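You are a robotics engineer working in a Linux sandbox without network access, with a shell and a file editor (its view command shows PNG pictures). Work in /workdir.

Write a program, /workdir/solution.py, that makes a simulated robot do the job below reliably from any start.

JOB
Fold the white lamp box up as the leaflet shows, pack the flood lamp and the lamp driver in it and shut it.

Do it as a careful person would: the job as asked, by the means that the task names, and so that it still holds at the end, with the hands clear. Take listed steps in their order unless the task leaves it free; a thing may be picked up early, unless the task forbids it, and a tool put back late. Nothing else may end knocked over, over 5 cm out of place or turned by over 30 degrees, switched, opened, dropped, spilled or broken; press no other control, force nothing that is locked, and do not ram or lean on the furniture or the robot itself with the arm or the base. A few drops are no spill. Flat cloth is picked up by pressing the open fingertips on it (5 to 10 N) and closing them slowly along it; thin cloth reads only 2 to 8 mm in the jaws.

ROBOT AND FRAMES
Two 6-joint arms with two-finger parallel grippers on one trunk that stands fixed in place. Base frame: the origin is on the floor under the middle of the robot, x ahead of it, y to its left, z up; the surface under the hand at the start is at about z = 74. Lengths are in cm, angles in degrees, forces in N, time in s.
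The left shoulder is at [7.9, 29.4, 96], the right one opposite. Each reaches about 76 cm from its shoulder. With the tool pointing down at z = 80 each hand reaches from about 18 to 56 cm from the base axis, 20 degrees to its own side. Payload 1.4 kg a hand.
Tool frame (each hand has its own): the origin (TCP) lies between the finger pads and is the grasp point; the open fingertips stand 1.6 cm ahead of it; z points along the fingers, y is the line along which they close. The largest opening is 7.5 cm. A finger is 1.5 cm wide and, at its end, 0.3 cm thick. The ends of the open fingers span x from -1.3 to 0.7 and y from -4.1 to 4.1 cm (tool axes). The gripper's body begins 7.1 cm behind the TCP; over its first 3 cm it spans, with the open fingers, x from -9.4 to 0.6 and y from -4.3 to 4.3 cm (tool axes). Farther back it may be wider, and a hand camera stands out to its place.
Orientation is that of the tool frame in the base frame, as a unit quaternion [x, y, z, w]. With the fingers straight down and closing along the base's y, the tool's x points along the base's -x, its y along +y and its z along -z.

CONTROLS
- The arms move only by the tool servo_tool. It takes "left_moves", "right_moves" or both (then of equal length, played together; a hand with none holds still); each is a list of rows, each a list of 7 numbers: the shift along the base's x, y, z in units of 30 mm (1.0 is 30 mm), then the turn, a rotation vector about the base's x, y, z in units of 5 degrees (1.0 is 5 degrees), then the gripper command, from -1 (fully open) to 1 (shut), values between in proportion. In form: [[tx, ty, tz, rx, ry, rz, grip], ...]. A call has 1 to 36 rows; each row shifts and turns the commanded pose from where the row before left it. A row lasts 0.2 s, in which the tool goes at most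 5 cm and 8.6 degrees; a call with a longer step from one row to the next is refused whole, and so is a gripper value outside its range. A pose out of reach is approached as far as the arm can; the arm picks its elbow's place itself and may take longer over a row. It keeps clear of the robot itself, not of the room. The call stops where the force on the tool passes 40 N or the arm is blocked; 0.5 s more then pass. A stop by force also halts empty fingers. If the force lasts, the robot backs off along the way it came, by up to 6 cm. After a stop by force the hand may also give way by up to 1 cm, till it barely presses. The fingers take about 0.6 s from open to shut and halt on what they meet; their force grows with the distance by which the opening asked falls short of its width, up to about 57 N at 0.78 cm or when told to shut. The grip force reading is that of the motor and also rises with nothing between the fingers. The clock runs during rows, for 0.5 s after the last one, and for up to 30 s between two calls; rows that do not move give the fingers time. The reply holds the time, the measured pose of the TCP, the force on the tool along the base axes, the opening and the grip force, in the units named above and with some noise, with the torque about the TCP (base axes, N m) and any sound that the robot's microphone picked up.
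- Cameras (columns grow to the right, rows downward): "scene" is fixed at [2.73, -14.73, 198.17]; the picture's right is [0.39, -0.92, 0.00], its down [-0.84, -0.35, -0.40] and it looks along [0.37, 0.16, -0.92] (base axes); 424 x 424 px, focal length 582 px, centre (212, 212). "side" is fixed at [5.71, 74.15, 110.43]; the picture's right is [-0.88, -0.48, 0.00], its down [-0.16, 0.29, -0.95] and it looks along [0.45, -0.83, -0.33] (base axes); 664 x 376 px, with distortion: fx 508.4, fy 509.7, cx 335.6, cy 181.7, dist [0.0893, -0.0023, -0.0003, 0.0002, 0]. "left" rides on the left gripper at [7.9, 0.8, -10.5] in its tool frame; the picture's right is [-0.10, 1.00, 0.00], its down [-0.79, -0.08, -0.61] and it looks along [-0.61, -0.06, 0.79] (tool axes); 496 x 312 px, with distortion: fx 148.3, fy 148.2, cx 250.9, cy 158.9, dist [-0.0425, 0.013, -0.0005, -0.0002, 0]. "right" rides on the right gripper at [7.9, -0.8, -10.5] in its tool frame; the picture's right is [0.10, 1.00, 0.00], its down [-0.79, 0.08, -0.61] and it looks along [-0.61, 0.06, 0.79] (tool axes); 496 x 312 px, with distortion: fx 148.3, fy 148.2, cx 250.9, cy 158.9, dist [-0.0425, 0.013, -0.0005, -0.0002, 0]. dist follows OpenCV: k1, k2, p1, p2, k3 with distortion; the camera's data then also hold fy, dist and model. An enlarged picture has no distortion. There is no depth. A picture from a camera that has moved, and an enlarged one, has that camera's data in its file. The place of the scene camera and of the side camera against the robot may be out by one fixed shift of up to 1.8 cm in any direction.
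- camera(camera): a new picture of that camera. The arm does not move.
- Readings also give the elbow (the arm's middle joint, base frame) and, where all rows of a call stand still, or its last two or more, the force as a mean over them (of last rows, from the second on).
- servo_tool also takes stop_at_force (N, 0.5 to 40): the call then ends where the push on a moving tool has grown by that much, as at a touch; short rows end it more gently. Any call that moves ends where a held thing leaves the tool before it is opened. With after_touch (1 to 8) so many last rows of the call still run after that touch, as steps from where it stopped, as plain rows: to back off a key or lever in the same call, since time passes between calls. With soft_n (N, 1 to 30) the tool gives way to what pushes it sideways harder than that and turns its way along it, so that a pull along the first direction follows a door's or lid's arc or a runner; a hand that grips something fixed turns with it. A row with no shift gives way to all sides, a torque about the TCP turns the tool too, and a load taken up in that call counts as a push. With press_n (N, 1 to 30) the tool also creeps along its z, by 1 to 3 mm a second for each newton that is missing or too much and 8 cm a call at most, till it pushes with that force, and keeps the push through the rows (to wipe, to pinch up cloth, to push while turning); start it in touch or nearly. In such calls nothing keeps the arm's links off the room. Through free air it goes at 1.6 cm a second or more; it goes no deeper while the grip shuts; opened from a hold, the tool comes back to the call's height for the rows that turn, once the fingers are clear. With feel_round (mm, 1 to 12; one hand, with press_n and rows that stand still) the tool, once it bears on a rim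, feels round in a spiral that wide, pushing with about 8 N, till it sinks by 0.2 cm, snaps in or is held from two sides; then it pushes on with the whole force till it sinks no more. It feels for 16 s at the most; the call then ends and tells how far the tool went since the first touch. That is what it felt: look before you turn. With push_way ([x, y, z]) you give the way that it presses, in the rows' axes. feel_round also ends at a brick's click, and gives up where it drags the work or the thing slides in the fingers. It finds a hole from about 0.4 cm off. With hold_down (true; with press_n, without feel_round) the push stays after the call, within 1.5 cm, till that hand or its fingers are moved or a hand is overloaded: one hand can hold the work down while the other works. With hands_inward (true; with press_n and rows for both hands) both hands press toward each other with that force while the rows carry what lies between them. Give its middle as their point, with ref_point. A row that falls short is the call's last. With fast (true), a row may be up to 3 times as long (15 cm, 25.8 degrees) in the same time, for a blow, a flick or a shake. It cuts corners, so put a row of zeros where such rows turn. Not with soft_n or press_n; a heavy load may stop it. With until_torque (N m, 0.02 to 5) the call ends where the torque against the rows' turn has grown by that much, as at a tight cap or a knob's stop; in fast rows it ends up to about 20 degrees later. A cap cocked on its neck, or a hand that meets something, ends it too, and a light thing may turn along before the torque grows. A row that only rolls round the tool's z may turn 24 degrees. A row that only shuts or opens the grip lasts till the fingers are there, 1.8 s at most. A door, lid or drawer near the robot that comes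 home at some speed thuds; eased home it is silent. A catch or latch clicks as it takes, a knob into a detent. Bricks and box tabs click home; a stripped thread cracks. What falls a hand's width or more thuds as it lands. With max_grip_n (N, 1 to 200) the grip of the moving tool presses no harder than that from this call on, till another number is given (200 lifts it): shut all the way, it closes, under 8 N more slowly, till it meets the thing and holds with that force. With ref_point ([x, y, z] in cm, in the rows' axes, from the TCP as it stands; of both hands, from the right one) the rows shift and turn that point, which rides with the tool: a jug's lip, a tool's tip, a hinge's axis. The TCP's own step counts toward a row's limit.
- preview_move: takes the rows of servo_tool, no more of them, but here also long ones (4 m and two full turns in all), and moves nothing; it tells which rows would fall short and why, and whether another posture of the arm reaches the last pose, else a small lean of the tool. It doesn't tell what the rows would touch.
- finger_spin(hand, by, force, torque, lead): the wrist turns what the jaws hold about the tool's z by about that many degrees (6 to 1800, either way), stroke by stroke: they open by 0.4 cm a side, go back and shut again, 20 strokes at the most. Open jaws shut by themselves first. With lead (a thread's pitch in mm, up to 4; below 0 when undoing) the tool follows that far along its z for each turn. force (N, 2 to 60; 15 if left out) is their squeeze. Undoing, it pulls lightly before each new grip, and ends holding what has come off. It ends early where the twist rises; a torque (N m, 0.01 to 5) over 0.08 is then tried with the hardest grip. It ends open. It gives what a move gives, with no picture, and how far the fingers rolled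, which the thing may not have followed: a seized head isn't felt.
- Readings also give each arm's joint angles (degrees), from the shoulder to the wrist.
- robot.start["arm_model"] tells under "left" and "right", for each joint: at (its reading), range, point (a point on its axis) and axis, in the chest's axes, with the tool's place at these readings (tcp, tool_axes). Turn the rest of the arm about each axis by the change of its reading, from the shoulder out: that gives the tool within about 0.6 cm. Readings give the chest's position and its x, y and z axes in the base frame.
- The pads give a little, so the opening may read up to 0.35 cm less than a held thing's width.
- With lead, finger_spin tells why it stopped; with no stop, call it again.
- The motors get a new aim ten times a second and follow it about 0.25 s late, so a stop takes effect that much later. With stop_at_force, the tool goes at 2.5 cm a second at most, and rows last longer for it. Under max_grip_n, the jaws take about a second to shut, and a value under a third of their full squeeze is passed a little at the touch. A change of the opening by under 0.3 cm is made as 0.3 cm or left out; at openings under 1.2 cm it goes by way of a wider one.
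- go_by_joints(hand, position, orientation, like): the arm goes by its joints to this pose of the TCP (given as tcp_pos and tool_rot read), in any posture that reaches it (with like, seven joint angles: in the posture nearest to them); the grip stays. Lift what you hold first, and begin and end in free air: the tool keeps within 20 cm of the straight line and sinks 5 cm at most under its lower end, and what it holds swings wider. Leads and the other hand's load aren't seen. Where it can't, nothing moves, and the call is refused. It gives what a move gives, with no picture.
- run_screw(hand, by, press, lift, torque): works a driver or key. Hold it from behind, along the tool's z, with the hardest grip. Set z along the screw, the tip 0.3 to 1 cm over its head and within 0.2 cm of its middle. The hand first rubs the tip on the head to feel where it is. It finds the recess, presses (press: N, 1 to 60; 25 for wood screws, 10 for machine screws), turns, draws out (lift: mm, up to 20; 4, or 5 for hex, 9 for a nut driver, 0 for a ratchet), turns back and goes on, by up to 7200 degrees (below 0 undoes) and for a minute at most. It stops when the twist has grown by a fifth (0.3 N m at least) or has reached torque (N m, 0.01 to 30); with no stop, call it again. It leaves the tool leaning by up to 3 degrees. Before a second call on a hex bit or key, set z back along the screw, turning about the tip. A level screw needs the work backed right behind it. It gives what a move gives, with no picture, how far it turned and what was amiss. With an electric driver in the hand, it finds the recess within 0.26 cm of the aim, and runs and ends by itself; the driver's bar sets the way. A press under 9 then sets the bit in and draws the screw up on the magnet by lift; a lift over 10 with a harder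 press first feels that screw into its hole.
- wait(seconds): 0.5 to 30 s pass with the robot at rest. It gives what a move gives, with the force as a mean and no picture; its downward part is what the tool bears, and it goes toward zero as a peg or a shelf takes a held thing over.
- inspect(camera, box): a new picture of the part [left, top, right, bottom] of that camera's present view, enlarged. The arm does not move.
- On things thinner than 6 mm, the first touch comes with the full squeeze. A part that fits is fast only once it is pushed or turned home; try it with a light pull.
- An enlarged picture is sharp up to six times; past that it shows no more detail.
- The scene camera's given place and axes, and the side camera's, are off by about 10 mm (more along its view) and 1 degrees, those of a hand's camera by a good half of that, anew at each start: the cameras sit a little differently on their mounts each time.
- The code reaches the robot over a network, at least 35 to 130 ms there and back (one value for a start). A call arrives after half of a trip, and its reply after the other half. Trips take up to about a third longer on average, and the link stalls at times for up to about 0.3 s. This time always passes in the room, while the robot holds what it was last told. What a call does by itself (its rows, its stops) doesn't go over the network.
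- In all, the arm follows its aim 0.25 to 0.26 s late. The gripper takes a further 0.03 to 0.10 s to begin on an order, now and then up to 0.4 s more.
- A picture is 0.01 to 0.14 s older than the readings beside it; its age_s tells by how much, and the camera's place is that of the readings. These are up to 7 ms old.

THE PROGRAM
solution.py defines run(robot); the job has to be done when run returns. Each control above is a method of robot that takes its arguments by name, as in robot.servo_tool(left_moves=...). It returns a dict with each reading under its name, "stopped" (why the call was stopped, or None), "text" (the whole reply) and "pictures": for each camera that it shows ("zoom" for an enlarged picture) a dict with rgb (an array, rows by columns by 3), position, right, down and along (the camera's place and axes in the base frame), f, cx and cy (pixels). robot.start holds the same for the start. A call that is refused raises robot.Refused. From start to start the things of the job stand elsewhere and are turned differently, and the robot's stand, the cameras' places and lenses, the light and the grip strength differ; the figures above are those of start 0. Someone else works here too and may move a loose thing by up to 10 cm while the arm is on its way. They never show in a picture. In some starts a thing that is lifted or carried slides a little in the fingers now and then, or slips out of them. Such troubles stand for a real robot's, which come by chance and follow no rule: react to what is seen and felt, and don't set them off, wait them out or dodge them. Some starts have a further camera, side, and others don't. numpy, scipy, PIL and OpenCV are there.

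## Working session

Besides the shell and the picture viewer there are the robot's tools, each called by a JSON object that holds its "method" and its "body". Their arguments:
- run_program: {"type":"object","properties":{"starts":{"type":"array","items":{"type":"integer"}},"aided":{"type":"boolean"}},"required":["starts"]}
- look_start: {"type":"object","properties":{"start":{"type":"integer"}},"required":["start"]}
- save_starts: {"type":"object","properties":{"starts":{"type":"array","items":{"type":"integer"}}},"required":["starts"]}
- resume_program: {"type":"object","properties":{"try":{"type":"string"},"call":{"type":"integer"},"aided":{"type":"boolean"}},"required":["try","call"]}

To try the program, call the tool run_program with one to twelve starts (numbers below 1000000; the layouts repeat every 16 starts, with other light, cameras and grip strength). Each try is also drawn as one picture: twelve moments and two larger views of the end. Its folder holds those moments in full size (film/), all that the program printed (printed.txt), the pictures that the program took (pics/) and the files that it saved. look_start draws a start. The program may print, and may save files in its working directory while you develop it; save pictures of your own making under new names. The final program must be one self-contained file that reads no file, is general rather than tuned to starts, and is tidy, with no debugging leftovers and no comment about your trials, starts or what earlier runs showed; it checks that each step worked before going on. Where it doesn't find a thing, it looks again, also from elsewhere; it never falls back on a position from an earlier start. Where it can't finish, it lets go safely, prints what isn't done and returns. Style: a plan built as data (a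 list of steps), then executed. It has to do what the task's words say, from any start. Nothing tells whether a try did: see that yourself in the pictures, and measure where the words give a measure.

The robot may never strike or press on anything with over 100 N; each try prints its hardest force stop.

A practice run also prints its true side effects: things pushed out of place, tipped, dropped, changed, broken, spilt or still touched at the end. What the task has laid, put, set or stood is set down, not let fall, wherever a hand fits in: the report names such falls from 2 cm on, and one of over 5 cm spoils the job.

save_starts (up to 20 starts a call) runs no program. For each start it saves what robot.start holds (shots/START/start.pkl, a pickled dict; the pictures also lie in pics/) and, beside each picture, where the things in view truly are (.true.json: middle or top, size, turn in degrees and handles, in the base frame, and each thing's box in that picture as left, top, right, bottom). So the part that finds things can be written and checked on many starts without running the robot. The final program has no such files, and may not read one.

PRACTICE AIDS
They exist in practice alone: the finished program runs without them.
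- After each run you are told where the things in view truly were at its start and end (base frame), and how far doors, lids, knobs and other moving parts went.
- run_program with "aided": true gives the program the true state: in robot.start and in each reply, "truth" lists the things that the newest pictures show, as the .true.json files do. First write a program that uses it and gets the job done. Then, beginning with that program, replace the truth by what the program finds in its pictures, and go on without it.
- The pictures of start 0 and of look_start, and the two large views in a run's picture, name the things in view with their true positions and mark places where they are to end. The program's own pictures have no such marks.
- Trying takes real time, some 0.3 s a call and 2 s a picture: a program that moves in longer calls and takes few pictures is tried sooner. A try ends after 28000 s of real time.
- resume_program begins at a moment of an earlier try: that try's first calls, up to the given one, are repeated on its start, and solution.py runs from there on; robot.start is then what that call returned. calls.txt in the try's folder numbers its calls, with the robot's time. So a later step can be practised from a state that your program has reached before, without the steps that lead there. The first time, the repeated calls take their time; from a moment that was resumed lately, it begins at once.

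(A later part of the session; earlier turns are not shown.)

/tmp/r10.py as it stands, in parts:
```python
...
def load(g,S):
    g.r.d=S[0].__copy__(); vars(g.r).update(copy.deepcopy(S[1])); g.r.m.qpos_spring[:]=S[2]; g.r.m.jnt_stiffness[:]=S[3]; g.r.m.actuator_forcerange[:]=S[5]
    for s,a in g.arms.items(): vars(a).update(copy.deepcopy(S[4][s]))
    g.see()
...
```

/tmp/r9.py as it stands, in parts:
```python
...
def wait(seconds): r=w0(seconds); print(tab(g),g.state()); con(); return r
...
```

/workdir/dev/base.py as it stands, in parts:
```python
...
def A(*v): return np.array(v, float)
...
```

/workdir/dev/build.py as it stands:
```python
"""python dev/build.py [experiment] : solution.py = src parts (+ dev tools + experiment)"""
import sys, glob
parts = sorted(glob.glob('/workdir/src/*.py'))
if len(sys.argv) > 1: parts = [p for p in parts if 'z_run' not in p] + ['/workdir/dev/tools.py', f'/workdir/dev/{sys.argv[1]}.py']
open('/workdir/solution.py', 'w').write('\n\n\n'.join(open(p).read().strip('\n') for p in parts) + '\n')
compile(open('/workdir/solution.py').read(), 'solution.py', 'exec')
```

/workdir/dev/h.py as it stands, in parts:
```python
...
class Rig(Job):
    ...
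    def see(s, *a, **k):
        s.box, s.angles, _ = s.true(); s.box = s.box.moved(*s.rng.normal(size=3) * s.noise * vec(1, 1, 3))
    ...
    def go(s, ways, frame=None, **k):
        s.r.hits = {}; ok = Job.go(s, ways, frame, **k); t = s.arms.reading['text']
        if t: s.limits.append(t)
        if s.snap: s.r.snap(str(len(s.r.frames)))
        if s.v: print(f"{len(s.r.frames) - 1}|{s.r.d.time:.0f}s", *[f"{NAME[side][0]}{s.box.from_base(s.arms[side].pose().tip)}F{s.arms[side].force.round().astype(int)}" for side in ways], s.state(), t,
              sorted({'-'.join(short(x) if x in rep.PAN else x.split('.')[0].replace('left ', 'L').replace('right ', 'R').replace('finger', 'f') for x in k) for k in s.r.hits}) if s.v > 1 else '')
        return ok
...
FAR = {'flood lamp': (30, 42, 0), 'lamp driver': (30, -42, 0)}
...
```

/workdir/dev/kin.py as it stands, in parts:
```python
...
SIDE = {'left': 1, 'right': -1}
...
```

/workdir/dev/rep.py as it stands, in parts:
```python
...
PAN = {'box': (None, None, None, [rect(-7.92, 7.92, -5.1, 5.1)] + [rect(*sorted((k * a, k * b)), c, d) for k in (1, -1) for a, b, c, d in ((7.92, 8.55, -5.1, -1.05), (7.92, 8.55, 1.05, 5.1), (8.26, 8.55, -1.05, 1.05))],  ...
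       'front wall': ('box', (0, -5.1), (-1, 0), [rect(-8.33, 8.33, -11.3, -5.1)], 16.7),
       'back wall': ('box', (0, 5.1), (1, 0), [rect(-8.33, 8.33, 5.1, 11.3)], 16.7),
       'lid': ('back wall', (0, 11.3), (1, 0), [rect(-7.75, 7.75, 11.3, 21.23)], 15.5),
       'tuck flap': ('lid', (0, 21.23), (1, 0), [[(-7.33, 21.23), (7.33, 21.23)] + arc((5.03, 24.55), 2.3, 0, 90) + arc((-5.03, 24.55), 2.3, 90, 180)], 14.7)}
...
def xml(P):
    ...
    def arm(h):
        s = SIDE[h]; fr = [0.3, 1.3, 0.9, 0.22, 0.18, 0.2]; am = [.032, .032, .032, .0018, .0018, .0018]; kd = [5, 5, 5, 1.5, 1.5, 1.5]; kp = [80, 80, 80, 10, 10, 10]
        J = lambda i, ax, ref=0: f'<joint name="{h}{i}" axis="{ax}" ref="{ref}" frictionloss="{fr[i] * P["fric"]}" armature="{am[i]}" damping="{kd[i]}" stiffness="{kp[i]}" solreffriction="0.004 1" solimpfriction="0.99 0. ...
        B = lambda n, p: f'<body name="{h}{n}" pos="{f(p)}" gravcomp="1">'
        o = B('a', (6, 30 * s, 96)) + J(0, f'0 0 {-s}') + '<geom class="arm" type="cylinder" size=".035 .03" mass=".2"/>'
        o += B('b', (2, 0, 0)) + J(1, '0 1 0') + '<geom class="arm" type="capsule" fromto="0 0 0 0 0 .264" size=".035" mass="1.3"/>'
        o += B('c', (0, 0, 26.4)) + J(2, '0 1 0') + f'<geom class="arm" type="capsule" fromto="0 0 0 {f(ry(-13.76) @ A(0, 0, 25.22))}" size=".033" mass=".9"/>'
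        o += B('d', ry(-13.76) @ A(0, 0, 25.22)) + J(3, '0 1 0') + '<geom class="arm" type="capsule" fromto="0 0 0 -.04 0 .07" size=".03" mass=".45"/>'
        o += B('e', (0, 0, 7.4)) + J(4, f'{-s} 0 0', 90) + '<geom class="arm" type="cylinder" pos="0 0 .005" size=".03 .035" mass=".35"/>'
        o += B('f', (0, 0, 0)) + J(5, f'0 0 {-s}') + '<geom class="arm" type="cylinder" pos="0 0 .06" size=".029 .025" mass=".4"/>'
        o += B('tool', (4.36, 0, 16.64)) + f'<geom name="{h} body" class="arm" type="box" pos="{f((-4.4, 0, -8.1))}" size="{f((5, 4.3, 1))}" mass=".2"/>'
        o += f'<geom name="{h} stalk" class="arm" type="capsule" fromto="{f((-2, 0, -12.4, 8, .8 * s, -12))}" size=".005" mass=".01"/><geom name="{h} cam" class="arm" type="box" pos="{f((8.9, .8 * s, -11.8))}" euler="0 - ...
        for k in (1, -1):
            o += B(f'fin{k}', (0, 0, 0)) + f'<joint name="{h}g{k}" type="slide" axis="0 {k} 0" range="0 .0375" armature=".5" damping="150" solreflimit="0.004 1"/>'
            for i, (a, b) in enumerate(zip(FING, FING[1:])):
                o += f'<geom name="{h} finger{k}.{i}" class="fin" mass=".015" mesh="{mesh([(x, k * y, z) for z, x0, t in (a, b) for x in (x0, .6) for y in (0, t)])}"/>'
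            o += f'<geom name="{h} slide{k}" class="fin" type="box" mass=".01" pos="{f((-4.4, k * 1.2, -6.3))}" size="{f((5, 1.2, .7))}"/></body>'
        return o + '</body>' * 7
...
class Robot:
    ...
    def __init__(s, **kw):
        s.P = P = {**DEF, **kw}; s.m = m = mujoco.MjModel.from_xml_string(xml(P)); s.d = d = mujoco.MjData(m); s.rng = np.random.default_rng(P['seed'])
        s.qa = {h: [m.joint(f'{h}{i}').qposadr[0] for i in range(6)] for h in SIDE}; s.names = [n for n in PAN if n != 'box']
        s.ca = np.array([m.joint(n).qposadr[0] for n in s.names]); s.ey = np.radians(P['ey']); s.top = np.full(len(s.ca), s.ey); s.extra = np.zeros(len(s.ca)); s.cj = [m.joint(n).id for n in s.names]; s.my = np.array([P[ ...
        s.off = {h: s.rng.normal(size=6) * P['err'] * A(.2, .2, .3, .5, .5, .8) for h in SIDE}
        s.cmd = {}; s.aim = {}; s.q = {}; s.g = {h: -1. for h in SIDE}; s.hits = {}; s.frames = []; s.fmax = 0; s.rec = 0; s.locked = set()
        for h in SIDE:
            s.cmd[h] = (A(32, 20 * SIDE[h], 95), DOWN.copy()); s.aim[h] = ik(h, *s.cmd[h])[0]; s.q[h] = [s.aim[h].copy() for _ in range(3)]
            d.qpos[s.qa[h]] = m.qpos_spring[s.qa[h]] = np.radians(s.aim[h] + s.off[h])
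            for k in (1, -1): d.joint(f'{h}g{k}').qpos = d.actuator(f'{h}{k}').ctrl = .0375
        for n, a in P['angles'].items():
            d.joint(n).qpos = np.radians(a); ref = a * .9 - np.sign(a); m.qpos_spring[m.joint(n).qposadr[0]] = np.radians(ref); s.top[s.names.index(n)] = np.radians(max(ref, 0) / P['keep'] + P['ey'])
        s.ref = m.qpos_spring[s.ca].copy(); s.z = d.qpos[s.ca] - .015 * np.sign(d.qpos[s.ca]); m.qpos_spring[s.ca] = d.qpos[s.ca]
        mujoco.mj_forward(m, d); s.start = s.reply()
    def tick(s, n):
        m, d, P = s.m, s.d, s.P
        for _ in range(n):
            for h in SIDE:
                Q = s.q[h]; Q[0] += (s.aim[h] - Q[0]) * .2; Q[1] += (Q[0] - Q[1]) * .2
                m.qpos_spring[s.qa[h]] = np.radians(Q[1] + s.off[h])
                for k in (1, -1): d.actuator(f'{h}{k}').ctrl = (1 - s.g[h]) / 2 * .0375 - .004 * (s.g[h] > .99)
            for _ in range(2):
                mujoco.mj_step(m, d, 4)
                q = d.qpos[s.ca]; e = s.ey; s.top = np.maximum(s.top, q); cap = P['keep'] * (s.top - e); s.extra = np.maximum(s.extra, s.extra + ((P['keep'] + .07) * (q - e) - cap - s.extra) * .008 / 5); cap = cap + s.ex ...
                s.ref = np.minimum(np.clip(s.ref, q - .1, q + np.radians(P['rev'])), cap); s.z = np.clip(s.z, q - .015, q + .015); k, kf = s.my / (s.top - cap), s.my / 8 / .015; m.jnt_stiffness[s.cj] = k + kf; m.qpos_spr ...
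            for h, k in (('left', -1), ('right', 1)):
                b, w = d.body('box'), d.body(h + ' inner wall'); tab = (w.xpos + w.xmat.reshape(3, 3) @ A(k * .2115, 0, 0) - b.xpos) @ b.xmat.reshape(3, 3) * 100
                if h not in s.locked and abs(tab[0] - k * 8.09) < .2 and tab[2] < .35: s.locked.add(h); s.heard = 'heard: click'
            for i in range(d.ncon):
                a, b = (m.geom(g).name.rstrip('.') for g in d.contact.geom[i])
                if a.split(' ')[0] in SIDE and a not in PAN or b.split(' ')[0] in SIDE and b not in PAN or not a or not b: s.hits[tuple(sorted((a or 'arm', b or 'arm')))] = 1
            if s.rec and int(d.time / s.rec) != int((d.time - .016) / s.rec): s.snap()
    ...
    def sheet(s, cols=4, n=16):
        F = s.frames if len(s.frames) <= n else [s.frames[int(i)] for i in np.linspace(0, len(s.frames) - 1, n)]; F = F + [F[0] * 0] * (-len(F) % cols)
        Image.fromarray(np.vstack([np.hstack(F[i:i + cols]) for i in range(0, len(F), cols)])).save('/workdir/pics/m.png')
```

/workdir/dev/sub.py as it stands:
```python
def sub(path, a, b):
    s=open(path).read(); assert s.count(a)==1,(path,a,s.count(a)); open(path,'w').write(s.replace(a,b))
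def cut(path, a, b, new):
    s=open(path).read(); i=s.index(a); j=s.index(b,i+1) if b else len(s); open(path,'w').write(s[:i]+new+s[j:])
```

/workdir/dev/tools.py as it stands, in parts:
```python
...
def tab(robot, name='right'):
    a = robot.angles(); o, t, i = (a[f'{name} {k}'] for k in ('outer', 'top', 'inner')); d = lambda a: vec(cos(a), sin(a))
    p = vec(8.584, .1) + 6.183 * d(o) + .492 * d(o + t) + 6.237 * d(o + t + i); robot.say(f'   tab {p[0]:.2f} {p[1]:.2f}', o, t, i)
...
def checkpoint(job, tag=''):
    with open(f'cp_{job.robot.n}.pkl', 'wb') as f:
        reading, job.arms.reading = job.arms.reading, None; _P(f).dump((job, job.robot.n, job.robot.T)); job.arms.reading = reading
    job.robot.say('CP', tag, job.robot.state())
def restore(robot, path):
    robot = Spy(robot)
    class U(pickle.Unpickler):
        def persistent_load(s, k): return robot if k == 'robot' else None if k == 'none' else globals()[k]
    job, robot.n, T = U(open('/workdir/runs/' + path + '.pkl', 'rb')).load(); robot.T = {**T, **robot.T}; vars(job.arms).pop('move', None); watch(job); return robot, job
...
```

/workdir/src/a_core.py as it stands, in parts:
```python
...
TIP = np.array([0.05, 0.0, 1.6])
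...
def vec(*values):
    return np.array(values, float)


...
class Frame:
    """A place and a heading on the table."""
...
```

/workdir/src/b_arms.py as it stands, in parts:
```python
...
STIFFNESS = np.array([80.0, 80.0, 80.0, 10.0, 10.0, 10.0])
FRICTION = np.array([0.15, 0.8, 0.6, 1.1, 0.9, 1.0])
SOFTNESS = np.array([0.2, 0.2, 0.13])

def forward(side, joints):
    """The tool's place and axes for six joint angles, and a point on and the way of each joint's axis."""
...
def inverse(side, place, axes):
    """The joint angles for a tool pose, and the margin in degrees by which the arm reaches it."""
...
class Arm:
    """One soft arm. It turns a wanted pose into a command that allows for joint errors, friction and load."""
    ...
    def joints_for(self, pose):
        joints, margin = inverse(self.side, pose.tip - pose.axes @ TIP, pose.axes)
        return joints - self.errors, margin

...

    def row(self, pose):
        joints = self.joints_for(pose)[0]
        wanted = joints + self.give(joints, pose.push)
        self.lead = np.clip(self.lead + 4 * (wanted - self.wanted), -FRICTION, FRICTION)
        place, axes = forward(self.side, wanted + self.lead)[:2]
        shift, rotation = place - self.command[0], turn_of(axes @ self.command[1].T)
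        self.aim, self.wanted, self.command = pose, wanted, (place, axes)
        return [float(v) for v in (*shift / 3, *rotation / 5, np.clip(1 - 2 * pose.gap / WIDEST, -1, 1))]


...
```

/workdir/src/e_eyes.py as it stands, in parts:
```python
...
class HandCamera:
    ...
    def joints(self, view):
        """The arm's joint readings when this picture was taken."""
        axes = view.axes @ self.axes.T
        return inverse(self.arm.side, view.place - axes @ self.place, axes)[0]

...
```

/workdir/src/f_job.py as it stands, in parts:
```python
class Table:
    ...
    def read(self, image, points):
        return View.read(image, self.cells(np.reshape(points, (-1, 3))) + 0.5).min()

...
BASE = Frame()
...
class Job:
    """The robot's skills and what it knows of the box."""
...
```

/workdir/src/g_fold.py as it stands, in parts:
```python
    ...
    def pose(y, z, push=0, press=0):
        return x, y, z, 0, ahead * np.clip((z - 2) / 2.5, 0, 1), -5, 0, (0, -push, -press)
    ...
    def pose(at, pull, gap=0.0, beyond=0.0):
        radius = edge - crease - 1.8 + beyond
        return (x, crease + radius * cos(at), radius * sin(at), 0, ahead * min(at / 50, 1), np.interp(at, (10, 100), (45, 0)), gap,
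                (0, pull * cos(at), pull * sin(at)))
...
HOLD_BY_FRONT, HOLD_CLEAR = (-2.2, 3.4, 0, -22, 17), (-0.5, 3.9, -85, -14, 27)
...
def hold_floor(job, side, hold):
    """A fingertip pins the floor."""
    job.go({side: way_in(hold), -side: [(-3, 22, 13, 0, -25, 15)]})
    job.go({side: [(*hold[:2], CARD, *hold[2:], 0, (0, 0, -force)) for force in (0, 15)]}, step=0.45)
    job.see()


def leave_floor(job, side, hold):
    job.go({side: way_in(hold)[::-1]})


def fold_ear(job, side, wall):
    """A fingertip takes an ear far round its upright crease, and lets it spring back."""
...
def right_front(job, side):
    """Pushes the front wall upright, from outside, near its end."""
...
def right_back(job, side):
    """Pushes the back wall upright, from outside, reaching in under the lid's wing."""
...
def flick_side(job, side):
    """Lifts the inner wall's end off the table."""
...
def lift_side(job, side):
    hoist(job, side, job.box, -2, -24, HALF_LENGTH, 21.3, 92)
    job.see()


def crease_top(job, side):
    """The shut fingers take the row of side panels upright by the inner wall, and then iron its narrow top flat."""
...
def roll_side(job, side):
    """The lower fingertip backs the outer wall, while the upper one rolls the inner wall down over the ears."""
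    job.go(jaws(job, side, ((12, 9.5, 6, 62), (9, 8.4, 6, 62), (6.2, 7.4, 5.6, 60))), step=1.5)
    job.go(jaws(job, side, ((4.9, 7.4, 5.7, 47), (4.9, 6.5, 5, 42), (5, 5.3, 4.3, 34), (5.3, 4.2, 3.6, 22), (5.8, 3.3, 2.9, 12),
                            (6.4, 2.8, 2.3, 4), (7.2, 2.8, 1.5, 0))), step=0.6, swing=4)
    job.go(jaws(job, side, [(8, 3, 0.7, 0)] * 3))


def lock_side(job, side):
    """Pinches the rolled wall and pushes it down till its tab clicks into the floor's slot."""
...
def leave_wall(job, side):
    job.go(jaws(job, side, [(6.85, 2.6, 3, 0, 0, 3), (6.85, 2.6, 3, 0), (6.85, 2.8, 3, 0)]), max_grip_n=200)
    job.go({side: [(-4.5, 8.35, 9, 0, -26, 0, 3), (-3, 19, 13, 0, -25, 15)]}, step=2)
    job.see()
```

```bash
cd /workdir && cat > /tmp/j2.py <<'E'
import pickle,glob,numpy as np
import matplotlib; matplotlib.use('Agg'); import matplotlib.pyplot as plt
for p in sorted(glob.glob('/workdir/src/[ab]_*.py')): exec(open(p).read())
np.set_printoptions(precision=2,suppress=True,linewidth=200)
fig,ax=plt.subplots(3,6,figsize=(18,9))
for i,p in enumerate(sorted(glob.glob('/workdir/runs/040*/joints.pkl'))):
    f=open(p,'rb'); R=[]
    while True:
        try: R.append(pickle.load(f))
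        except EOFError: break
    for s in (1,-1):
        Q=[r for r in R if r[1]==s]; W=np.array([r[2] for r in Q]); Ld=np.array([r[3] for r in Q]); J=np.array([r[4] for r in Q])
        d=np.diff(W+Ld,axis=0); e=(J-W-Ld)[1:]; dj=np.diff(J,axis=0)
        G=np.array([[ (lambda pl,axs,pts,ways: np.cross(ways,pl+axs@vec(-3,0,-9)-pts)@vec(0,0,-1))(*forward(s,w))] for w in W])[1:,0]
        for j in range(6):
            ax[i,j].scatter(np.arcsinh(dj[:,j]*2),e[:,j],c=G[:,j],s=14,marker='o' if s==1 else 'x'); ax[i,j].grid(True)
            m=abs(dj[:,j])>.5; X=np.c_[np.ones(m.sum()),np.sign(dj[m,j]),G[m,j]/30]; c=np.linalg.lstsq(X,e[m,j],rcond=None)[0]
            print(p[-22:-11],s,j,c,np.std(e[m,j]-X@c).round(2))
plt.tight_layout(); plt.savefig('/workdir/pics/m.png',dpi=70)
E
python /tmp/j2.py
```

```text
Traceback (most recent call last):
  File "/tmp/j2.py", line 2, in <module>
    import matplotlib; matplotlib.use('Agg'); import matplotlib.pyplot as plt
    ^^^^^^^^^^^^^^^^^
ModuleNotFoundError: No module named 'matplotlib'
```

View /workdir/pics/m.png

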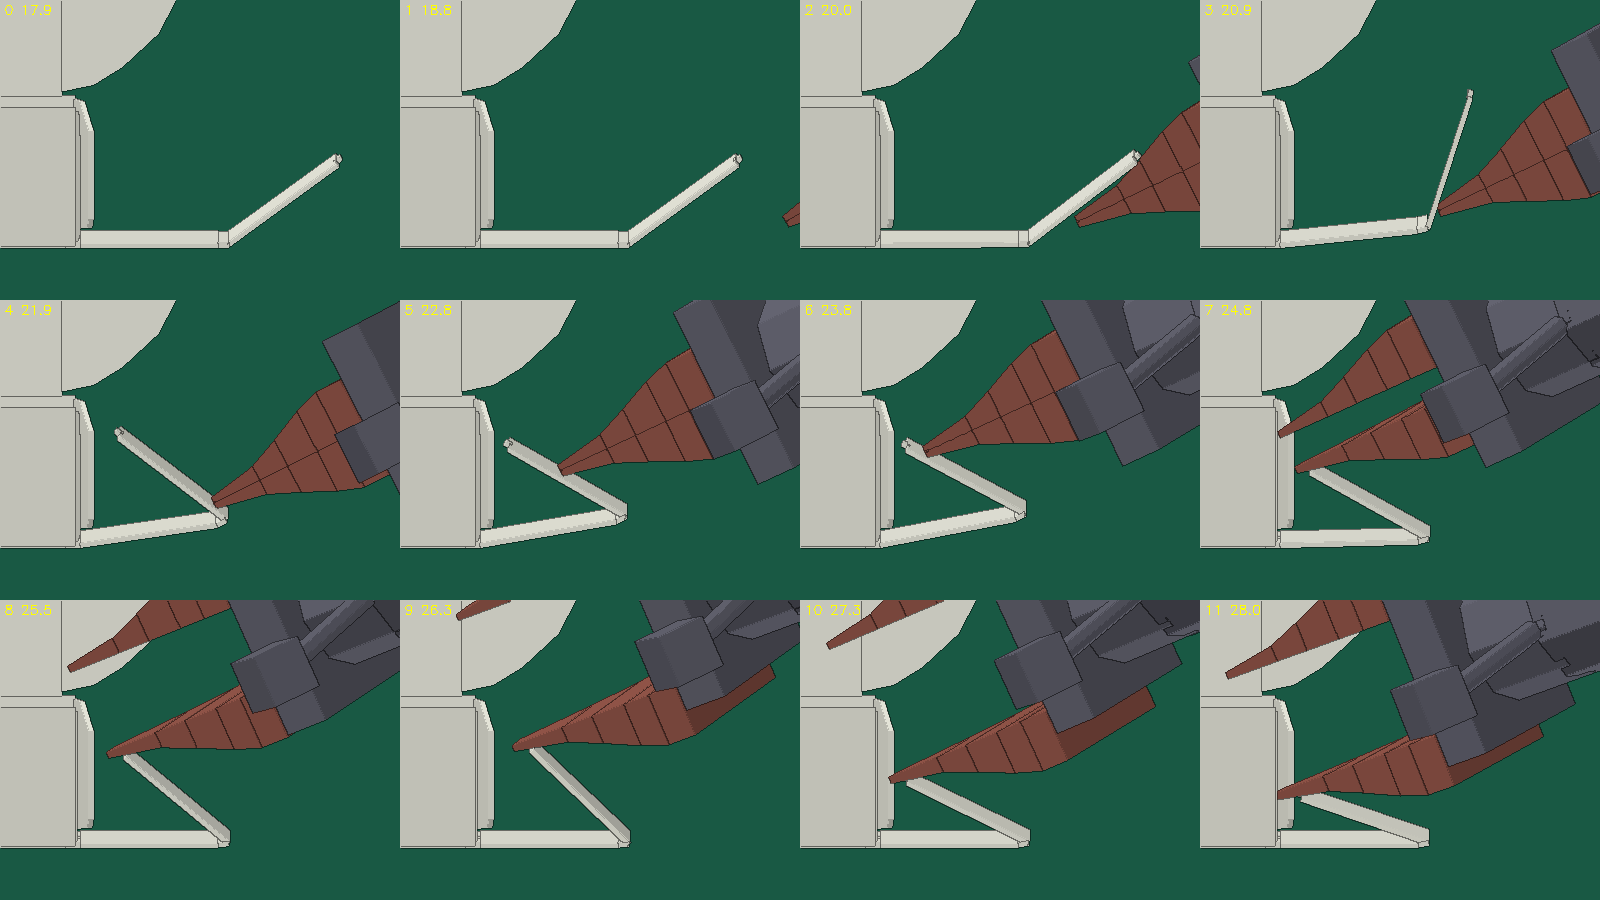

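```bash
cd /workdir && cat > /tmp/j2.py <<'E'
import pickle,glob,numpy as np
for p in sorted(glob.glob('/workdir/src/[ab]_*.py')): exec(open(p).read())
np.set_printoptions(precision=2,suppress=True,linewidth=200)
im=np.full((900,1800,3),255,np.uint8)
for i,p in enumerate(sorted(glob.glob('/workdir/runs/040*/joints.pkl'))):
    f=open(p,'rb'); R=[]
    while True:
        try: R.append(pickle.load(f))
        except EOFError: break
    for s in (1,-1):
        Q=[r for r in R if r[1]==s]; W=np.array([r[2] for r in Q]); Ld=np.array([r[3] for r in Q]); J=np.array([r[4] for r in Q])
        d=np.diff(W+Ld,axis=0); e=(J-W-Ld)[1:]; dj=np.diff(J,axis=0)
        G=np.array([(lambda pl,axs,pts,ways: np.cross(ways,pl+axs@vec(-3,0,-9)-pts)@vec(0,0,-1))(*forward(s,w)) for w in W])[1:]
        o=''
        for j in range(6):
            cv2.line(im,(j*300,i*300+150),(j*300+290,i*300+150),(0,0,0)); cv2.line(im,(j*300+150,i*300),(j*300+150,i*300+290),(0,0,0))
            for u in (-2,-1,1,2): cv2.line(im,(j*300,i*300+150+u*60),(j*300+290,i*300+150+u*60),(220,220,220))
            for a,b in zip(np.arcsinh(dj[:,j]*2),e[:,j]): cv2.circle(im,(int(j*300+150+a*25),int(i*300+150-b*60)),3,(255,0,0) if s==1 else (0,0,255),-1)
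            m=abs(dj[:,j])>.5; X=np.c_[np.ones(m.sum()),np.sign(dj[m,j]),G[m,j]/30]; c=np.linalg.lstsq(X,e[m,j],rcond=None)[0]
            o+=f'{c} {np.std(e[m,j]-X@c):.2f} | '
        print(s,o)
cv2.imwrite('/workdir/pics/m.png',im)
E
python /tmp/j2.py
```

```text
1 [ 0.08 -0.3   0.  ] 0.09 | [ 0.04 -0.97 -0.05] 0.67 | [ 0.13 -0.63  0.  ] 0.42 | [-0.06 -0.97  2.04] 0.87 | [ 0.12 -1.11  0.44] 0.40 | [-0.14 -0.99 -4.11] 0.61 | 
-1 [ 0.04 -0.26  0.  ] 0.09 | [ 0.47 -1.01 -0.44] 0.65 | [ 0.16 -0.67  0.1 ] 0.46 | [-0.25 -0.98  2.11] 0.81 | [ 0.17 -1.06 -0.15] 0.32 | [-0.22 -1.   -5.22] 0.55 | 
1 [-0.11 -0.3   0.  ] 0.15 | [-0.05 -0.86 -0.06] 0.44 | [ 0.58 -0.71 -0.43] 0.37 | [-0.16 -1.1   1.07] 1.01 | [-0.26 -1.01  2.13] 0.65 | [-0.01 -0.91 -0.43] 0.61 | 
-1 [-0.08 -0.37  0.  ] 0.17 | [-0.11 -0.82 -0.05] 0.48 | [ 0.74 -0.72 -0.48] 0.38 | [-0.18 -1.06  0.74] 0.95 | [-0.21 -1.03  1.43] 0.67 | [-0.22 -0.99 -4.06] 0.66 | 
1 [ 0.01 -0.32  0.  ] 0.14 | [-0.13 -0.79  0.09] 0.61 | [-0.22 -0.71  0.56] 0.41 | [-0.02 -1.12 -0.02] 0.78 | [ 0.08 -1.02  1.11] 0.35 | [ 0.02 -0.92  4.19] 0.54 | 
-1 [-0.07 -0.29  0.  ] 0.13 | [ 0.98 -0.81 -1.01] 0.59 | [-0.08 -0.79  0.43] 0.41 | [-0.12 -1.14 -0.58] 0.72 | [-0.1  -1.06  1.64] 0.36 | [-0.22 -1.12 -6.27] 0.53 | 
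```

View /workdir/pics/m.png

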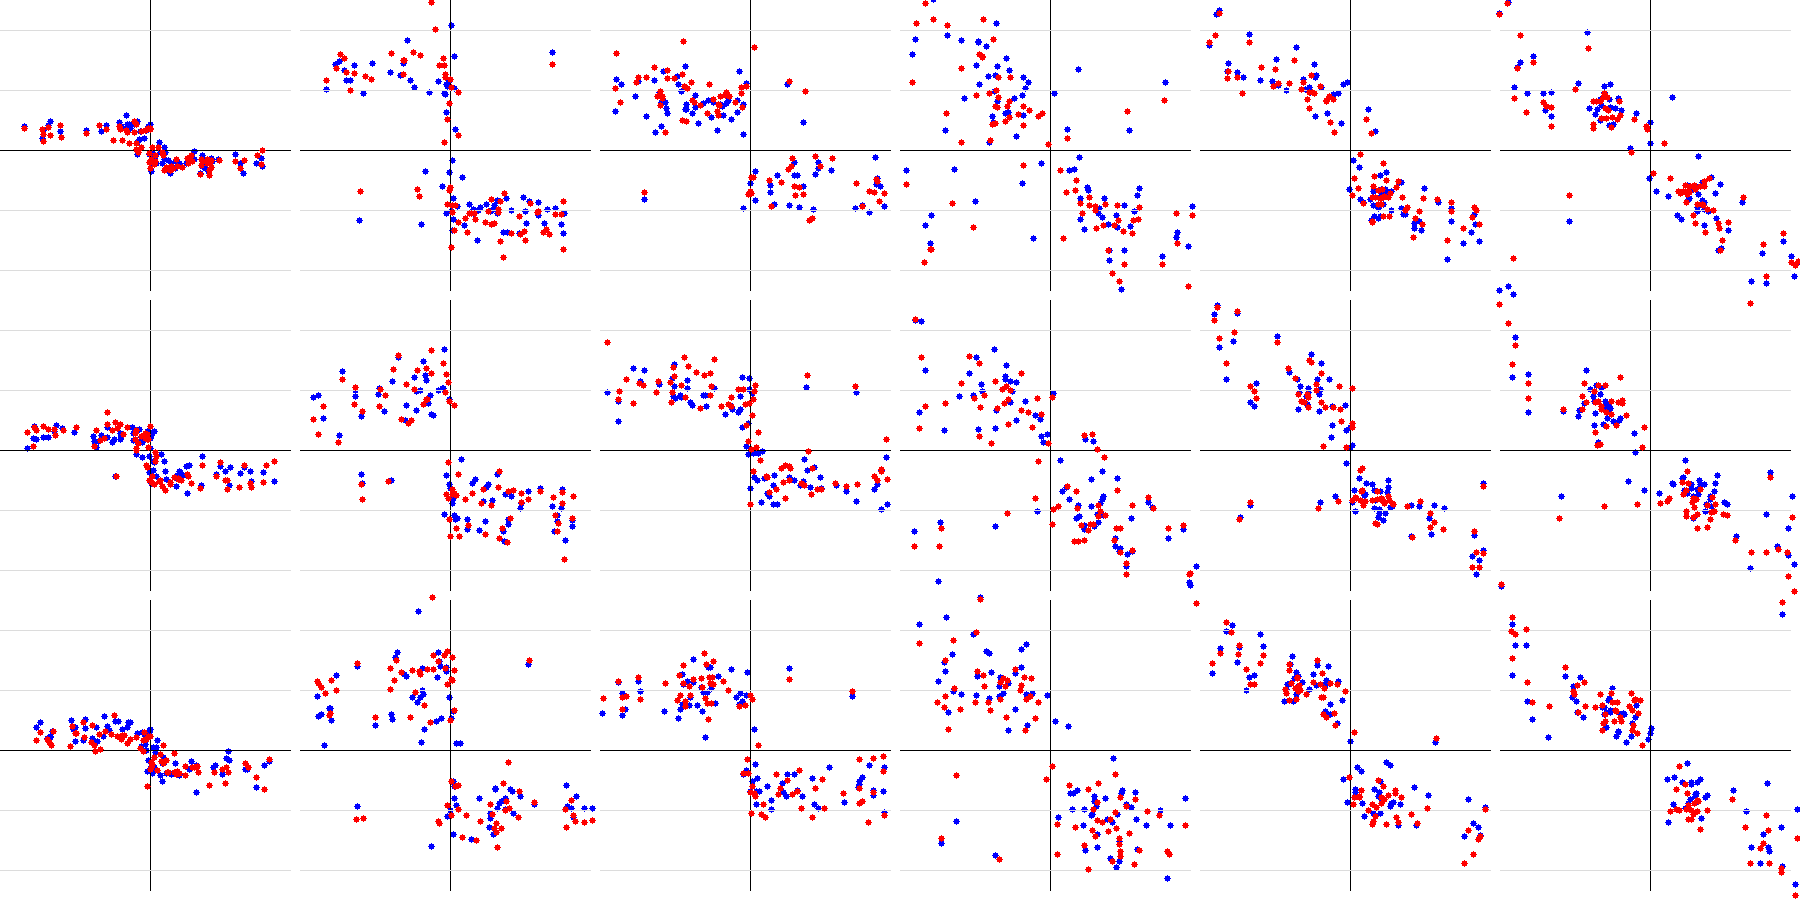

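```bash
cd /workdir && ls runs/038_start0 | head -20; sed -n 70,80p runs/038_start0/calls.txt | cut -c1-300; cat > /tmp/j3.py <<'E'
import glob
for p in sorted(glob.glob('/workdir/src/*.py')): exec(open(p).read())
np.set_printoptions(precision=1,suppress=True,linewidth=200)
B=Frame(40.6,0,0)
for p in [(7.6,16,8,25,-3,47),(7.6,15,2.9,25,7,47),(7.6,11,2.7,25,7,47),(8.1,6.8,2.4,0,4,67),(4.3,5.5,3,22,-48,33),(-6,5.6,3.3,62,5,30),(-7.3,11,2.9,66,-20,33)]:
    P=B.pose(1,*p); print(p,inverse(1,P.tip-P.axes@TIP,P.axes))
E
python /tmp/j3.py
```

```text
calls.txt
cp_117.pkl
cp_139.pkl
cp_67.pkl
cp_71.pkl
cp_90.pkl
cp_98.pkl
film
film.png
log.txt
pics
printed.txt
solution.py
70 150.3 s servo_tool
71 152.7 s servo_tool
72 155.5 s servo_tool
73 157.5 s servo_tool
74 160.5 s servo_tool
75 167.7 s servo_tool
76 170.5 s servo_tool
77 173.3 s servo_tool
78 179.3 s servo_tool
79 181.7 s servo_tool
80 183.4 s servo_tool
(7.6, 16, 8, 25, -3, 47) (array([-0.9, 51.6, 80. , 45.4, 43. , 25.4]), np.float64(33.496990257269516))
(7.6, 15, 2.9, 25, 7, 47) (array([ 0.7, 68.1, 61.8, 58.5, 43. , 22.1]), np.float64(17.8414836860276))
(7.6, 11, 2.7, 25, 7, 47) (array([ 5.5, 67.2, 64.1, 52. , 42.6, 29. ]), np.float64(19.582815735044676))
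(8.1, 6.8, 2.4, 0, 4, 67) (array([ 7.8, 69.5, 69.8, 30.3, 23.3, 14.6]), np.float64(21.273843484074675))
(4.3, 5.5, 3, 22, -48, 33) (array([ 24.6,  38.4, 138. , -54.3,  81.6,  51.3]), np.float64(33.694015779831574))
(-6, 5.6, 3.3, 62, 5, 30) (array([ 20.4,  35.2, 118.6,  19.9,  60.2,  84.1]), np.float64(33.85326376118195))
(-7.3, 11, 2.9, 66, -20, 33) (array([ 13.7,  24.3, 151.8, -25.4,  63.8,  86.7]), np.float64(23.249343530093768))
```

```bash
cd /workdir && cat > /tmp/j2.py <<'E'
import pickle,glob,numpy as np
for p in sorted(glob.glob('/workdir/src/[ab]_*.py')): exec(open(p).read())
np.set_printoptions(precision=2,suppress=True,linewidth=200)
im=np.full((600,1800,3),255,np.uint8)
for i,p in enumerate(sorted(glob.glob('/workdir/runs/040*/joints.pkl'))+['/workdir/runs/039_start0/joints.pkl']):
    f=open(p,'rb'); R=[]
    while True:
        try: R.append(pickle.load(f))
        except EOFError: break
    for s in (1,-1):
        Q=[r for r in R if r[1]==s]
        if len(Q)<20: continue
        W=np.array([r[2] for r in Q]); Ld=np.array([r[3] for r in Q]); J=np.array([r[4] for r in Q])
        e=(J-W-Ld)
        for j in range(6):
            cv2.line(im,(j*300,300),(j*300+290,300),(0,0,0))
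            for u in (-2,-1,1,2): cv2.line(im,(j*300,300+u*120),(j*300+290,300+u*120),(220,220,220))
            lo,hi=((-40,50),(0,80),(50,170),(-90,90),(20,130),(-90,120))[j]
            for a,b,l in zip(W[:,j],e[:,j],Ld[:,j]): cv2.circle(im,(int(j*300+(a-lo)/(hi-lo)*290),int(300-b*120)),2,((255,0,0),(0,150,0),(0,0,255))[i] if abs(abs(l)-FRICTION[j])<.01 else (200,200,200),-1)
cv2.imwrite('/workdir/pics/m.png',im)
E
python /tmp/j2.py
```

```text
(no output)
```

View /workdir/pics/m.png

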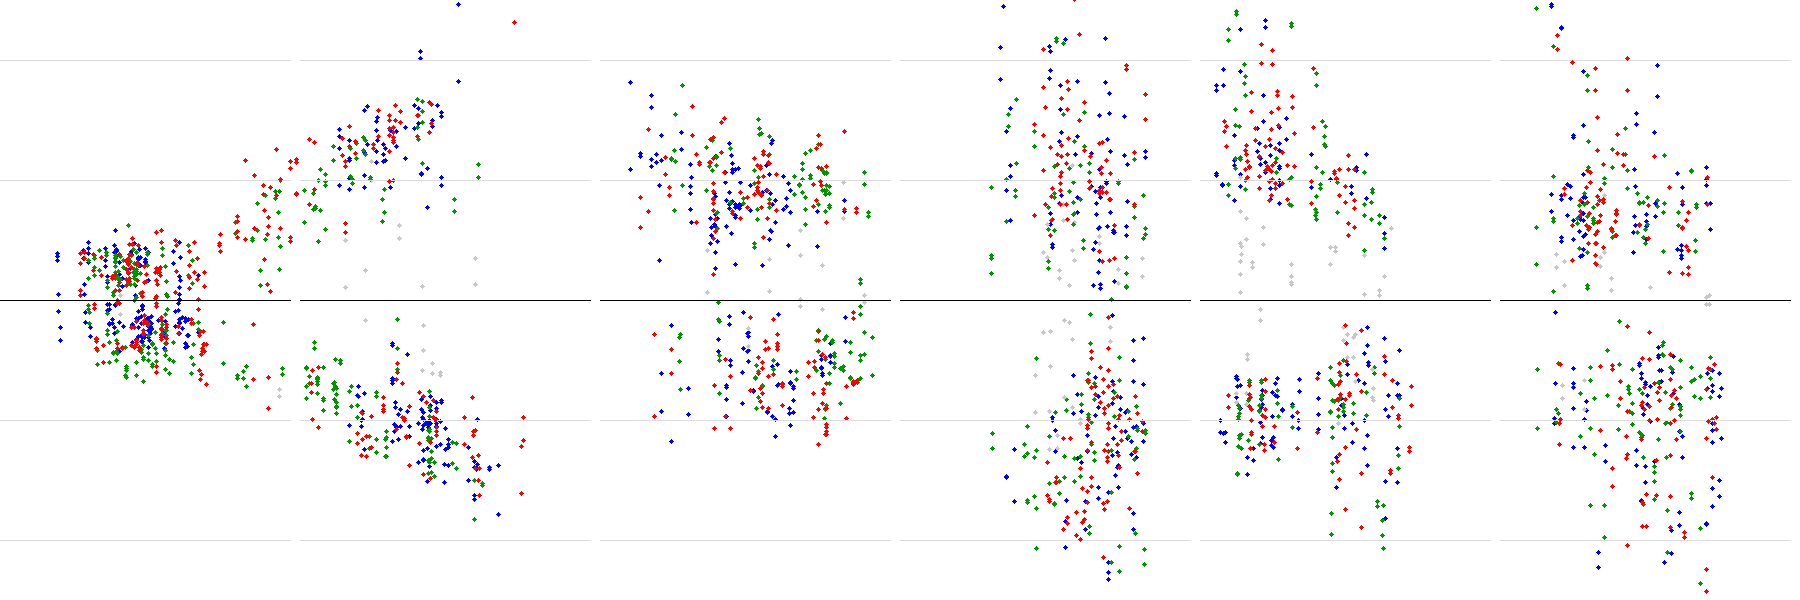

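```bash
cd /workdir && cat > /tmp/j4.py <<'E'
import pickle,glob,numpy as np
for p in sorted(glob.glob('/workdir/src/[ab]_*.py')): exec(open(p).read())
np.set_printoptions(precision=3,suppress=True,linewidth=200)
def tau(s,w):
    pl,axs,pts,ways=forward(s,w); C=[((pts[1]+pts[2])/2,1.3,1),((pts[2]+pts[3])/2,.9,2),(pts[4],.7,3),(pl+axs@vec(-3,0,-9),.9,5)]
    return np.array([sum(np.cross(ways[j],c-pts[j])@vec(0,0,-9.81*m)/100 for c,m,k in C if k>=j) for j in range(6)])
D=[]
for i,p in enumerate(sorted(glob.glob('/workdir/runs/040*/joints.pkl'))):
    f=open(p,'rb'); R=[]
    while True:
        try: R.append(pickle.load(f))
        except EOFError: break
    for s in (1,-1):
        Q=[r for r in R if r[1]==s]
        for a,r in zip(Q,Q[1:]): D.append((i*2+(s<0),r[4]-r[2]-r[3],r[3]/FRICTION,tau(s,r[2]),r[4]-a[4]))
K=np.array([d[0] for d in D]); E,S,T,DJ=[np.array([d[k] for d in D]) for k in (1,2,3,4)]
for j in range(6):
    m=(abs(S[:,j])>.99)&(DJ[:,j]*S[:,j]>.3)&((abs(DJ[:,j])<12)|(j<3)); X=np.c_[np.ones(m.sum()),T[m,j],-S[m,j],-S[m,j]*abs(T[m,j])]
    c=np.linalg.lstsq(X,E[m,j],rcond=None)[0]; r=E[m,j]-X@c; print(j,m.sum(),c,r.std().round(2),'tau',T[m,j].min().round(1),T[m,j].max().round(1),[ (np.mean(r[K[m]==k]).round(2),np.mean((-r*S[m,j])[K[m]==k]).round(2)) for k in range(6)].__repr__().replace('np.float64',''))
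E
python /tmp/j4.py
```

```text
0 302 [-0.016  0.     0.308  0.   ] 0.14 tau 0.0 0.0 [((0.1), (-0.03)), ((0.05), (-0.05)), ((-0.07), (0.01)), ((-0.07), (0.09)), ((0.03), (0.02)), ((-0.05), (-0.02))]
1 305 [-0.091  0.035  0.142  0.136] 0.21 tau 2.6 11.7 [((0.04), (-0.06)), ((0.03), (0.07)), ((-0.06), (-0.0)), ((-0.07), (-0.0)), ((-0.0), (-0.1)), ((0.07), (0.09))]
2 344 [0.141 0.006 0.229 0.125] 0.26 tau 1.4 5.7 [((-0.12), (-0.07)), ((-0.02), (0.01)), ((0.01), (0.01)), ((0.14), (0.01)), ((-0.02), (-0.02)), ((0.03), (0.06))]
3 293 [-0.067 -0.057  0.875  0.502] 0.43 tau -0.5 1.1 [((0.08), (0.02)), ((-0.06), (-0.0)), ((-0.01), (-0.07)), ((-0.07), (-0.12)), ((0.08), (0.06)), ((-0.03), (0.09))]
4 274 [0.06  0.044 0.772 0.649] 0.24 tau -0.1 0.6 [((0.03), (-0.01)), ((0.01), (-0.07)), ((-0.03), (0.01)), ((-0.05), (0.04)), ((0.07), (0.02)), ((-0.04), (0.02))]
5 299 [-0.101 -0.756  0.74   0.911] 0.28 tau -0.1 0.0 [((0.01), (0.05)), ((-0.02), (0.02)), ((0.06), (-0.08)), ((-0.05), (0.04)), ((0.02), (-0.08)), ((-0.03), (0.05))]
```

```bash
cd /workdir && cat > /tmp/ed.py <<'E'
exec(open('dev/sub.py').read())
p='src/b_arms.py'
sub(p,"FRICTION = np.array([0.15, 0.8, 0.6, 1.1, 0.9, 1.0])\n","FRICTION, LOAD_FRICTION = np.array([0.28, 0.12, 0.2, 0.8, 0.72, 0.72]), 0.18\nSAG = np.array([0.0, 0.03, 0.05, 0.0, 0.0, 0.0])\n")
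sub(p,'''    def row(self, pose):
        joints = self.joints_for(pose)[0]
        wanted = joints + self.give(joints, pose.push)
        self.lead = np.clip(self.lead + 4 * (wanted - self.wanted), -FRICTION, FRICTION)
''','''    def weight(self, joints):
        """How far the joints would give way to the arm's own weight."""
        place, axes, points, ways = forward(self.side, joints)
        masses = ((points[1:3].mean(axis=0), 1.3, 2), (points[2:4].mean(axis=0), 0.9, 3), (points[4], 0.7, 4), (place + axes @ vec(-3, 0, -9), 0.9, 6))
        torques = sum(np.cross(ways, middle - points)[:, 2] * -9.81 * mass * (np.arange(6) < joints_before) for middle, mass, joints_before in masses)
        return np.degrees(torques / 100 / STIFFNESS)

    def row(self, pose):
        joints = self.joints_for(pose)[0]
        give, weight = self.give(joints, pose.push), self.weight(joints)
        wanted, friction = joints + give - SAG * weight, FRICTION + LOAD_FRICTION * np.abs(weight - give)
        self.lead = np.clip(self.lead + 5 * (wanted - self.wanted), -friction, friction)
''')
p='dev/rep.py'
sub(p,"fr = [0.3, 1.3, 0.9, 0.22, 0.18, 0.2]","fr = [0.4, 1.3, 0.9, 0.22, 0.18, 0.2]")
sub(p,"""                m.qpos_spring[s.qa[h]] = np.radians(Q[1] + s.off[h])
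""","""                m.qpos_spring[s.qa[h]] = np.radians(Q[1] + s.off[h]); dof = s.dof[h]; KP = A(80, 80, 80, 10, 10, 10)
                load = -d.qfrc_gravcomp[dof] - KP * (m.qpos_spring[s.qa[h]] - d.qpos[s.qa[h]]) * .8
                m.dof_frictionloss[dof] = (KP * np.radians([.3, .14, .23, .85, .75, .72]) + .18 * abs(load)) * (1 + (P['fric'] - 1) / 2)
""")
sub(p,"s.names = [n for n in PAN if n != 'box']","s.dof = {h: [m.joint(f'{h}{i}').dofadr[0] for i in range(6)] for h in SIDE}; s.names = [n for n in PAN if n != 'box']")
E
python /tmp/ed.py; cat > /tmp/t.py <<'E'
exec(open('/workdir/dev/h.py').read())
g=Rig(1,yaw=0,x=80,y=0,**FAR); g.box=BASE
for p in [(32,22,12),(48,16,8,25,-3,47),(48,15,2.9,25,7,47),(48,11,2.7,25,7,47),(35,11,5,66,-20,33)]: g.go({1:[p]},BASE); print(g.arms[1].pose().tip-g.arms[1].aim.tip, g.r.d.qfrc_gravcomp[g.r.dof['left']], g.arms[1].weight(g.arms[1].joints)*STIFFNESS/57.3)
E
python /tmp/t.py
```

```text
-1|1s l[31.9 22.  12.1]F[0 0 0] 80.0 0.0 0 t0    
[-0.1 -0.   0.1] [ 0.  -6.6 -4.6 -0.  -0.  -0. ] [ 0.   6.5  4.5 -0.1  0.   0. ]
-1|3s l[47.9 16.1  7.9]F[0 0 0] 80.0 0.0 0 t0    
[-0.1  0.1 -0.1] [  0.  -10.8  -4.5  -0.1  -0.5   0. ] [ 0.  10.8  4.4 -0.   0.5 -0.1]
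-1|4s l[48.1 15.   2.8]F[0 0 0] 80.0 0.0 0 t0    
[ 0.1 -0.  -0.1] [  0.  -11.8  -4.3   0.2  -0.5   0. ] [ 0.  11.7  4.2 -0.3  0.5 -0.1]
-1|5s l[48.  10.9  2.7]F[0 0 0] 80.0 0.0 0 t0    
[-0.  -0.1  0. ] [  0.  -11.8  -4.4   0.   -0.5   0. ] [ 0.  11.8  4.3 -0.2  0.5 -0.1]
-1|7s l[34.8 11.1  4.9]F[0 0 0] 80.0 0.0 0 t0    
[-0.2  0.1 -0.1] [ 0.  -5.8 -3.  -0.8 -0.3  0. ] [ 0.   5.9  3.   0.8  0.4 -0.1]
```

```bash
cd /workdir
cat > dev/e27.py <<'E'
Job.see = true_see
def run(robot):
    robot, g = restore(robot, '038_start0/cp_71'); g.see(); L, R = 1, -1
    hold_floor(g, R, HOLD_BY_FRONT); fold_ear(g, L, 'back'); fold_ear(g, L, 'front'); leave_floor(g, R, HOLD_BY_FRONT); g.go({R: [(-3, 21, 16, 0, -25, 25)]})
    hold_floor(g, L, HOLD_BY_FRONT); fold_ear(g, R, 'back'); fold_ear(g, R, 'front'); leave_floor(g, L, HOLD_BY_FRONT); checkpoint(g, 'ears')
    hold_floor(g, L, HOLD_CLEAR); right_front(g, R); right_back(g, R); checkpoint(g, 'righted'); flick_side(g, R)
    lift_side(g, R); crease_top(g, R); tab(robot); roll_side(g, R); tab(robot); lock_side(g, R); tab(robot)
    leave_floor(g, L, HOLD_CLEAR); g.go({L: [(-3, 21, 16, 0, -25, 25), (-2.5, 24, 7)]}); checkpoint(g, 'right')
    flick_side(g, L); lift_side(g, L); crease_top(g, L); tab(robot, 'left'); roll_side(g, L); tab(robot, 'left'); lock_side(g, L); tab(robot, 'left'); checkpoint(g, 'left'); leave_wall(g, R); leave_wall(g, L)
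    robot.wait(seconds=5); tab(robot); tab(robot, 'left'); checkpoint(g, 'sides')
E
python dev/build.py e27; (nohup python /tmp/r7.py all > /tmp/r7.out 2>&1 &)
```

```text
(no output)
```

{"method": "resume_program", "body": {"try": "038_start0", "call": 71, "aided": true}}

```text
start 0: the program ran to its end; ended at 360 s after 77 calls; force stops 0; side effects: none; picture: runs/041_start0/film.png
truly, at the start (base frame, cm): white lamp box middle [44.1, 5.0, 74.1], turned -27.0 degrees; flood lamp middle [42.2, 34.8, 75.2], turned 115.0 degrees; white lamp box inside top [44.3, 5.4, 74.2], turned -27.0 degrees; lamp driver middle [49.5, -24.1, 74.9], turned 42.0 degrees; white lamp box left back ear middle [38.3, 16.9, 74.1], turned to 0.0 degrees (shut 90.0, open 0.0); white lamp box left lid wing middle [42.5, 24.2, 74.1], turned to 0.0 degrees (shut 90.0, open 0.0); white lamp box left inner wall middle [27.8, 13.2, 74.1], turned to -0.0 degrees (shut 90.0, open 0.0); white lamp box left wall top middle [30.7, 11.8, 74.1], turned to -0.0 degrees (shut 90.0, open 0.0); white lamp box left outer wall middle [33.7, 10.3, 74.1], turned to -0.0 degrees (shut 90.0, open 0.0); white lamp box front wall middle [40.4, -2.3, 74.1], turned to 0.0 degrees (shut 90.0, open 0.0); white lamp box left front ear middle [31.1, 2.6, 74.1], turned to -0.0 degrees (shut 90.0, open 0.0); white lamp box back wall middle [47.8, 12.4, 74.1], turned to -0.0 degrees (shut 90.0, open 0.0); white lamp box lid middle [51.4, 19.6, 74.1], turned to -0.0 degrees (shut 90.0, open 0.0); white lamp box right front ear middle [50.0, -6.9, 74.1], turned to -0.0 degrees (shut 90.0, open 0.0); white lamp box tuck flap middle [54.9, 26.5, 74.1], turned to -0.0 degrees (shut 90.0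, open 0.0); white lamp box right outer wall middle [54.6, -0.2, 74.1], turned to -0.0 degrees (shut 90.0, open 0.0)
truly, at the end (base frame, cm): white lamp box middle [40.2, -0.5, 74.1], turned -90.0 degrees; flood lamp middle [38.7, 35.0, 75.2], turned -179.0 degrees; white lamp box inside top [40.6, -0.5, 74.2], turned -90.0 degrees; lamp driver middle [40.1, -33.0, 74.9], turned 0.0 degrees; white lamp box right lid wing middle [45.5, -10.6, 85.4], turned to -0.5 degrees (shut 90.0, open 0.0); white lamp box left lid wing middle [45.6, 9.5, 85.4], turned to 0.2 degrees (shut 90.0, open 0.0); white lamp box left wall top middle [40.3, 7.8, 80.3], turned to 93.3 degrees (shut 90.0, open 0.0); white lamp box right wall top middle [40.2, -8.9, 80.3], turned to 91.7 degrees (shut 90.0, open 0.0); white lamp box left front ear middle [37.4, 7.8, 77.0], turned to 89.5 degrees (shut 90.0, open 0.0); white lamp box left outer wall middle [40.3, 8.1, 77.2], turned to 89.6 degrees (shut 90.0, open 0.0); white lamp box left inner wall middle [40.3, 7.5, 77.2], turned to 86.0 degrees (shut 90.0, open 0.0); white lamp box right outer wall middle [40.2, -9.1, 77.2], turned to 89.6 degrees (shut 90.0, open 0.0); white lamp box right inner wall middle [40.2, -8.6, 77.3], turned to 87.6 degrees (shut 90.0, open 0.0); white lamp box right front ear middle [37.4, -8.9, 77.0], turned to 89.5 degrees (shut 90.0, open 0.0); white lamp box left back ear middle [43.2, 7.8, 77.1], turned to 89.5 degrees (shut 90.0, open 0.0); white lamp box right back ear middle [43.1, -8.9, 77.1], turned to 89.4 degrees (shut 90.0, open 0.0)
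truly, parts that move: white lamp box left back ear turns from 90 (shut) to 0 (open) degrees: 0 at the start, -36.3 to 172 on the way, 89.5 at the end; white lamp box left lid wing turns from 90 (shut) to 0 (open) degrees: 0 at the start, 0 to 0.3 on the way, 0.2 at the end; white lamp box left inner wall turns from 90 (shut) to 0 (open) degrees: -0 at the start, -0.1 to 110.6 on the way, 86 at the end; white lamp box left wall top turns from 90 (shut) to 0 (open) degrees: -0 at the start, -0.1 to 95.7 on the way, 93.3 at the end; white lamp box left outer wall turns from 90 (shut) to 0 (open) degrees: -0 at the start, -0 to 90.5 on the way, 89.6 at the end; white lamp box front wall turns from 90 (shut) to 0 (open) degrees: 0 at the start, 0 to 153.3 on the way, 90.1 at the end; white lamp box left front ear turns from 90 (shut) to 0 (open) degrees: -0 at the start, -27.6 to 166.2 on the way, 89.5 at the end; white lamp box back wall turns from 90 (shut) to 0 (open) degrees: -0 at the start, -0 to 155.1 on the way, 89.3 at the end
```

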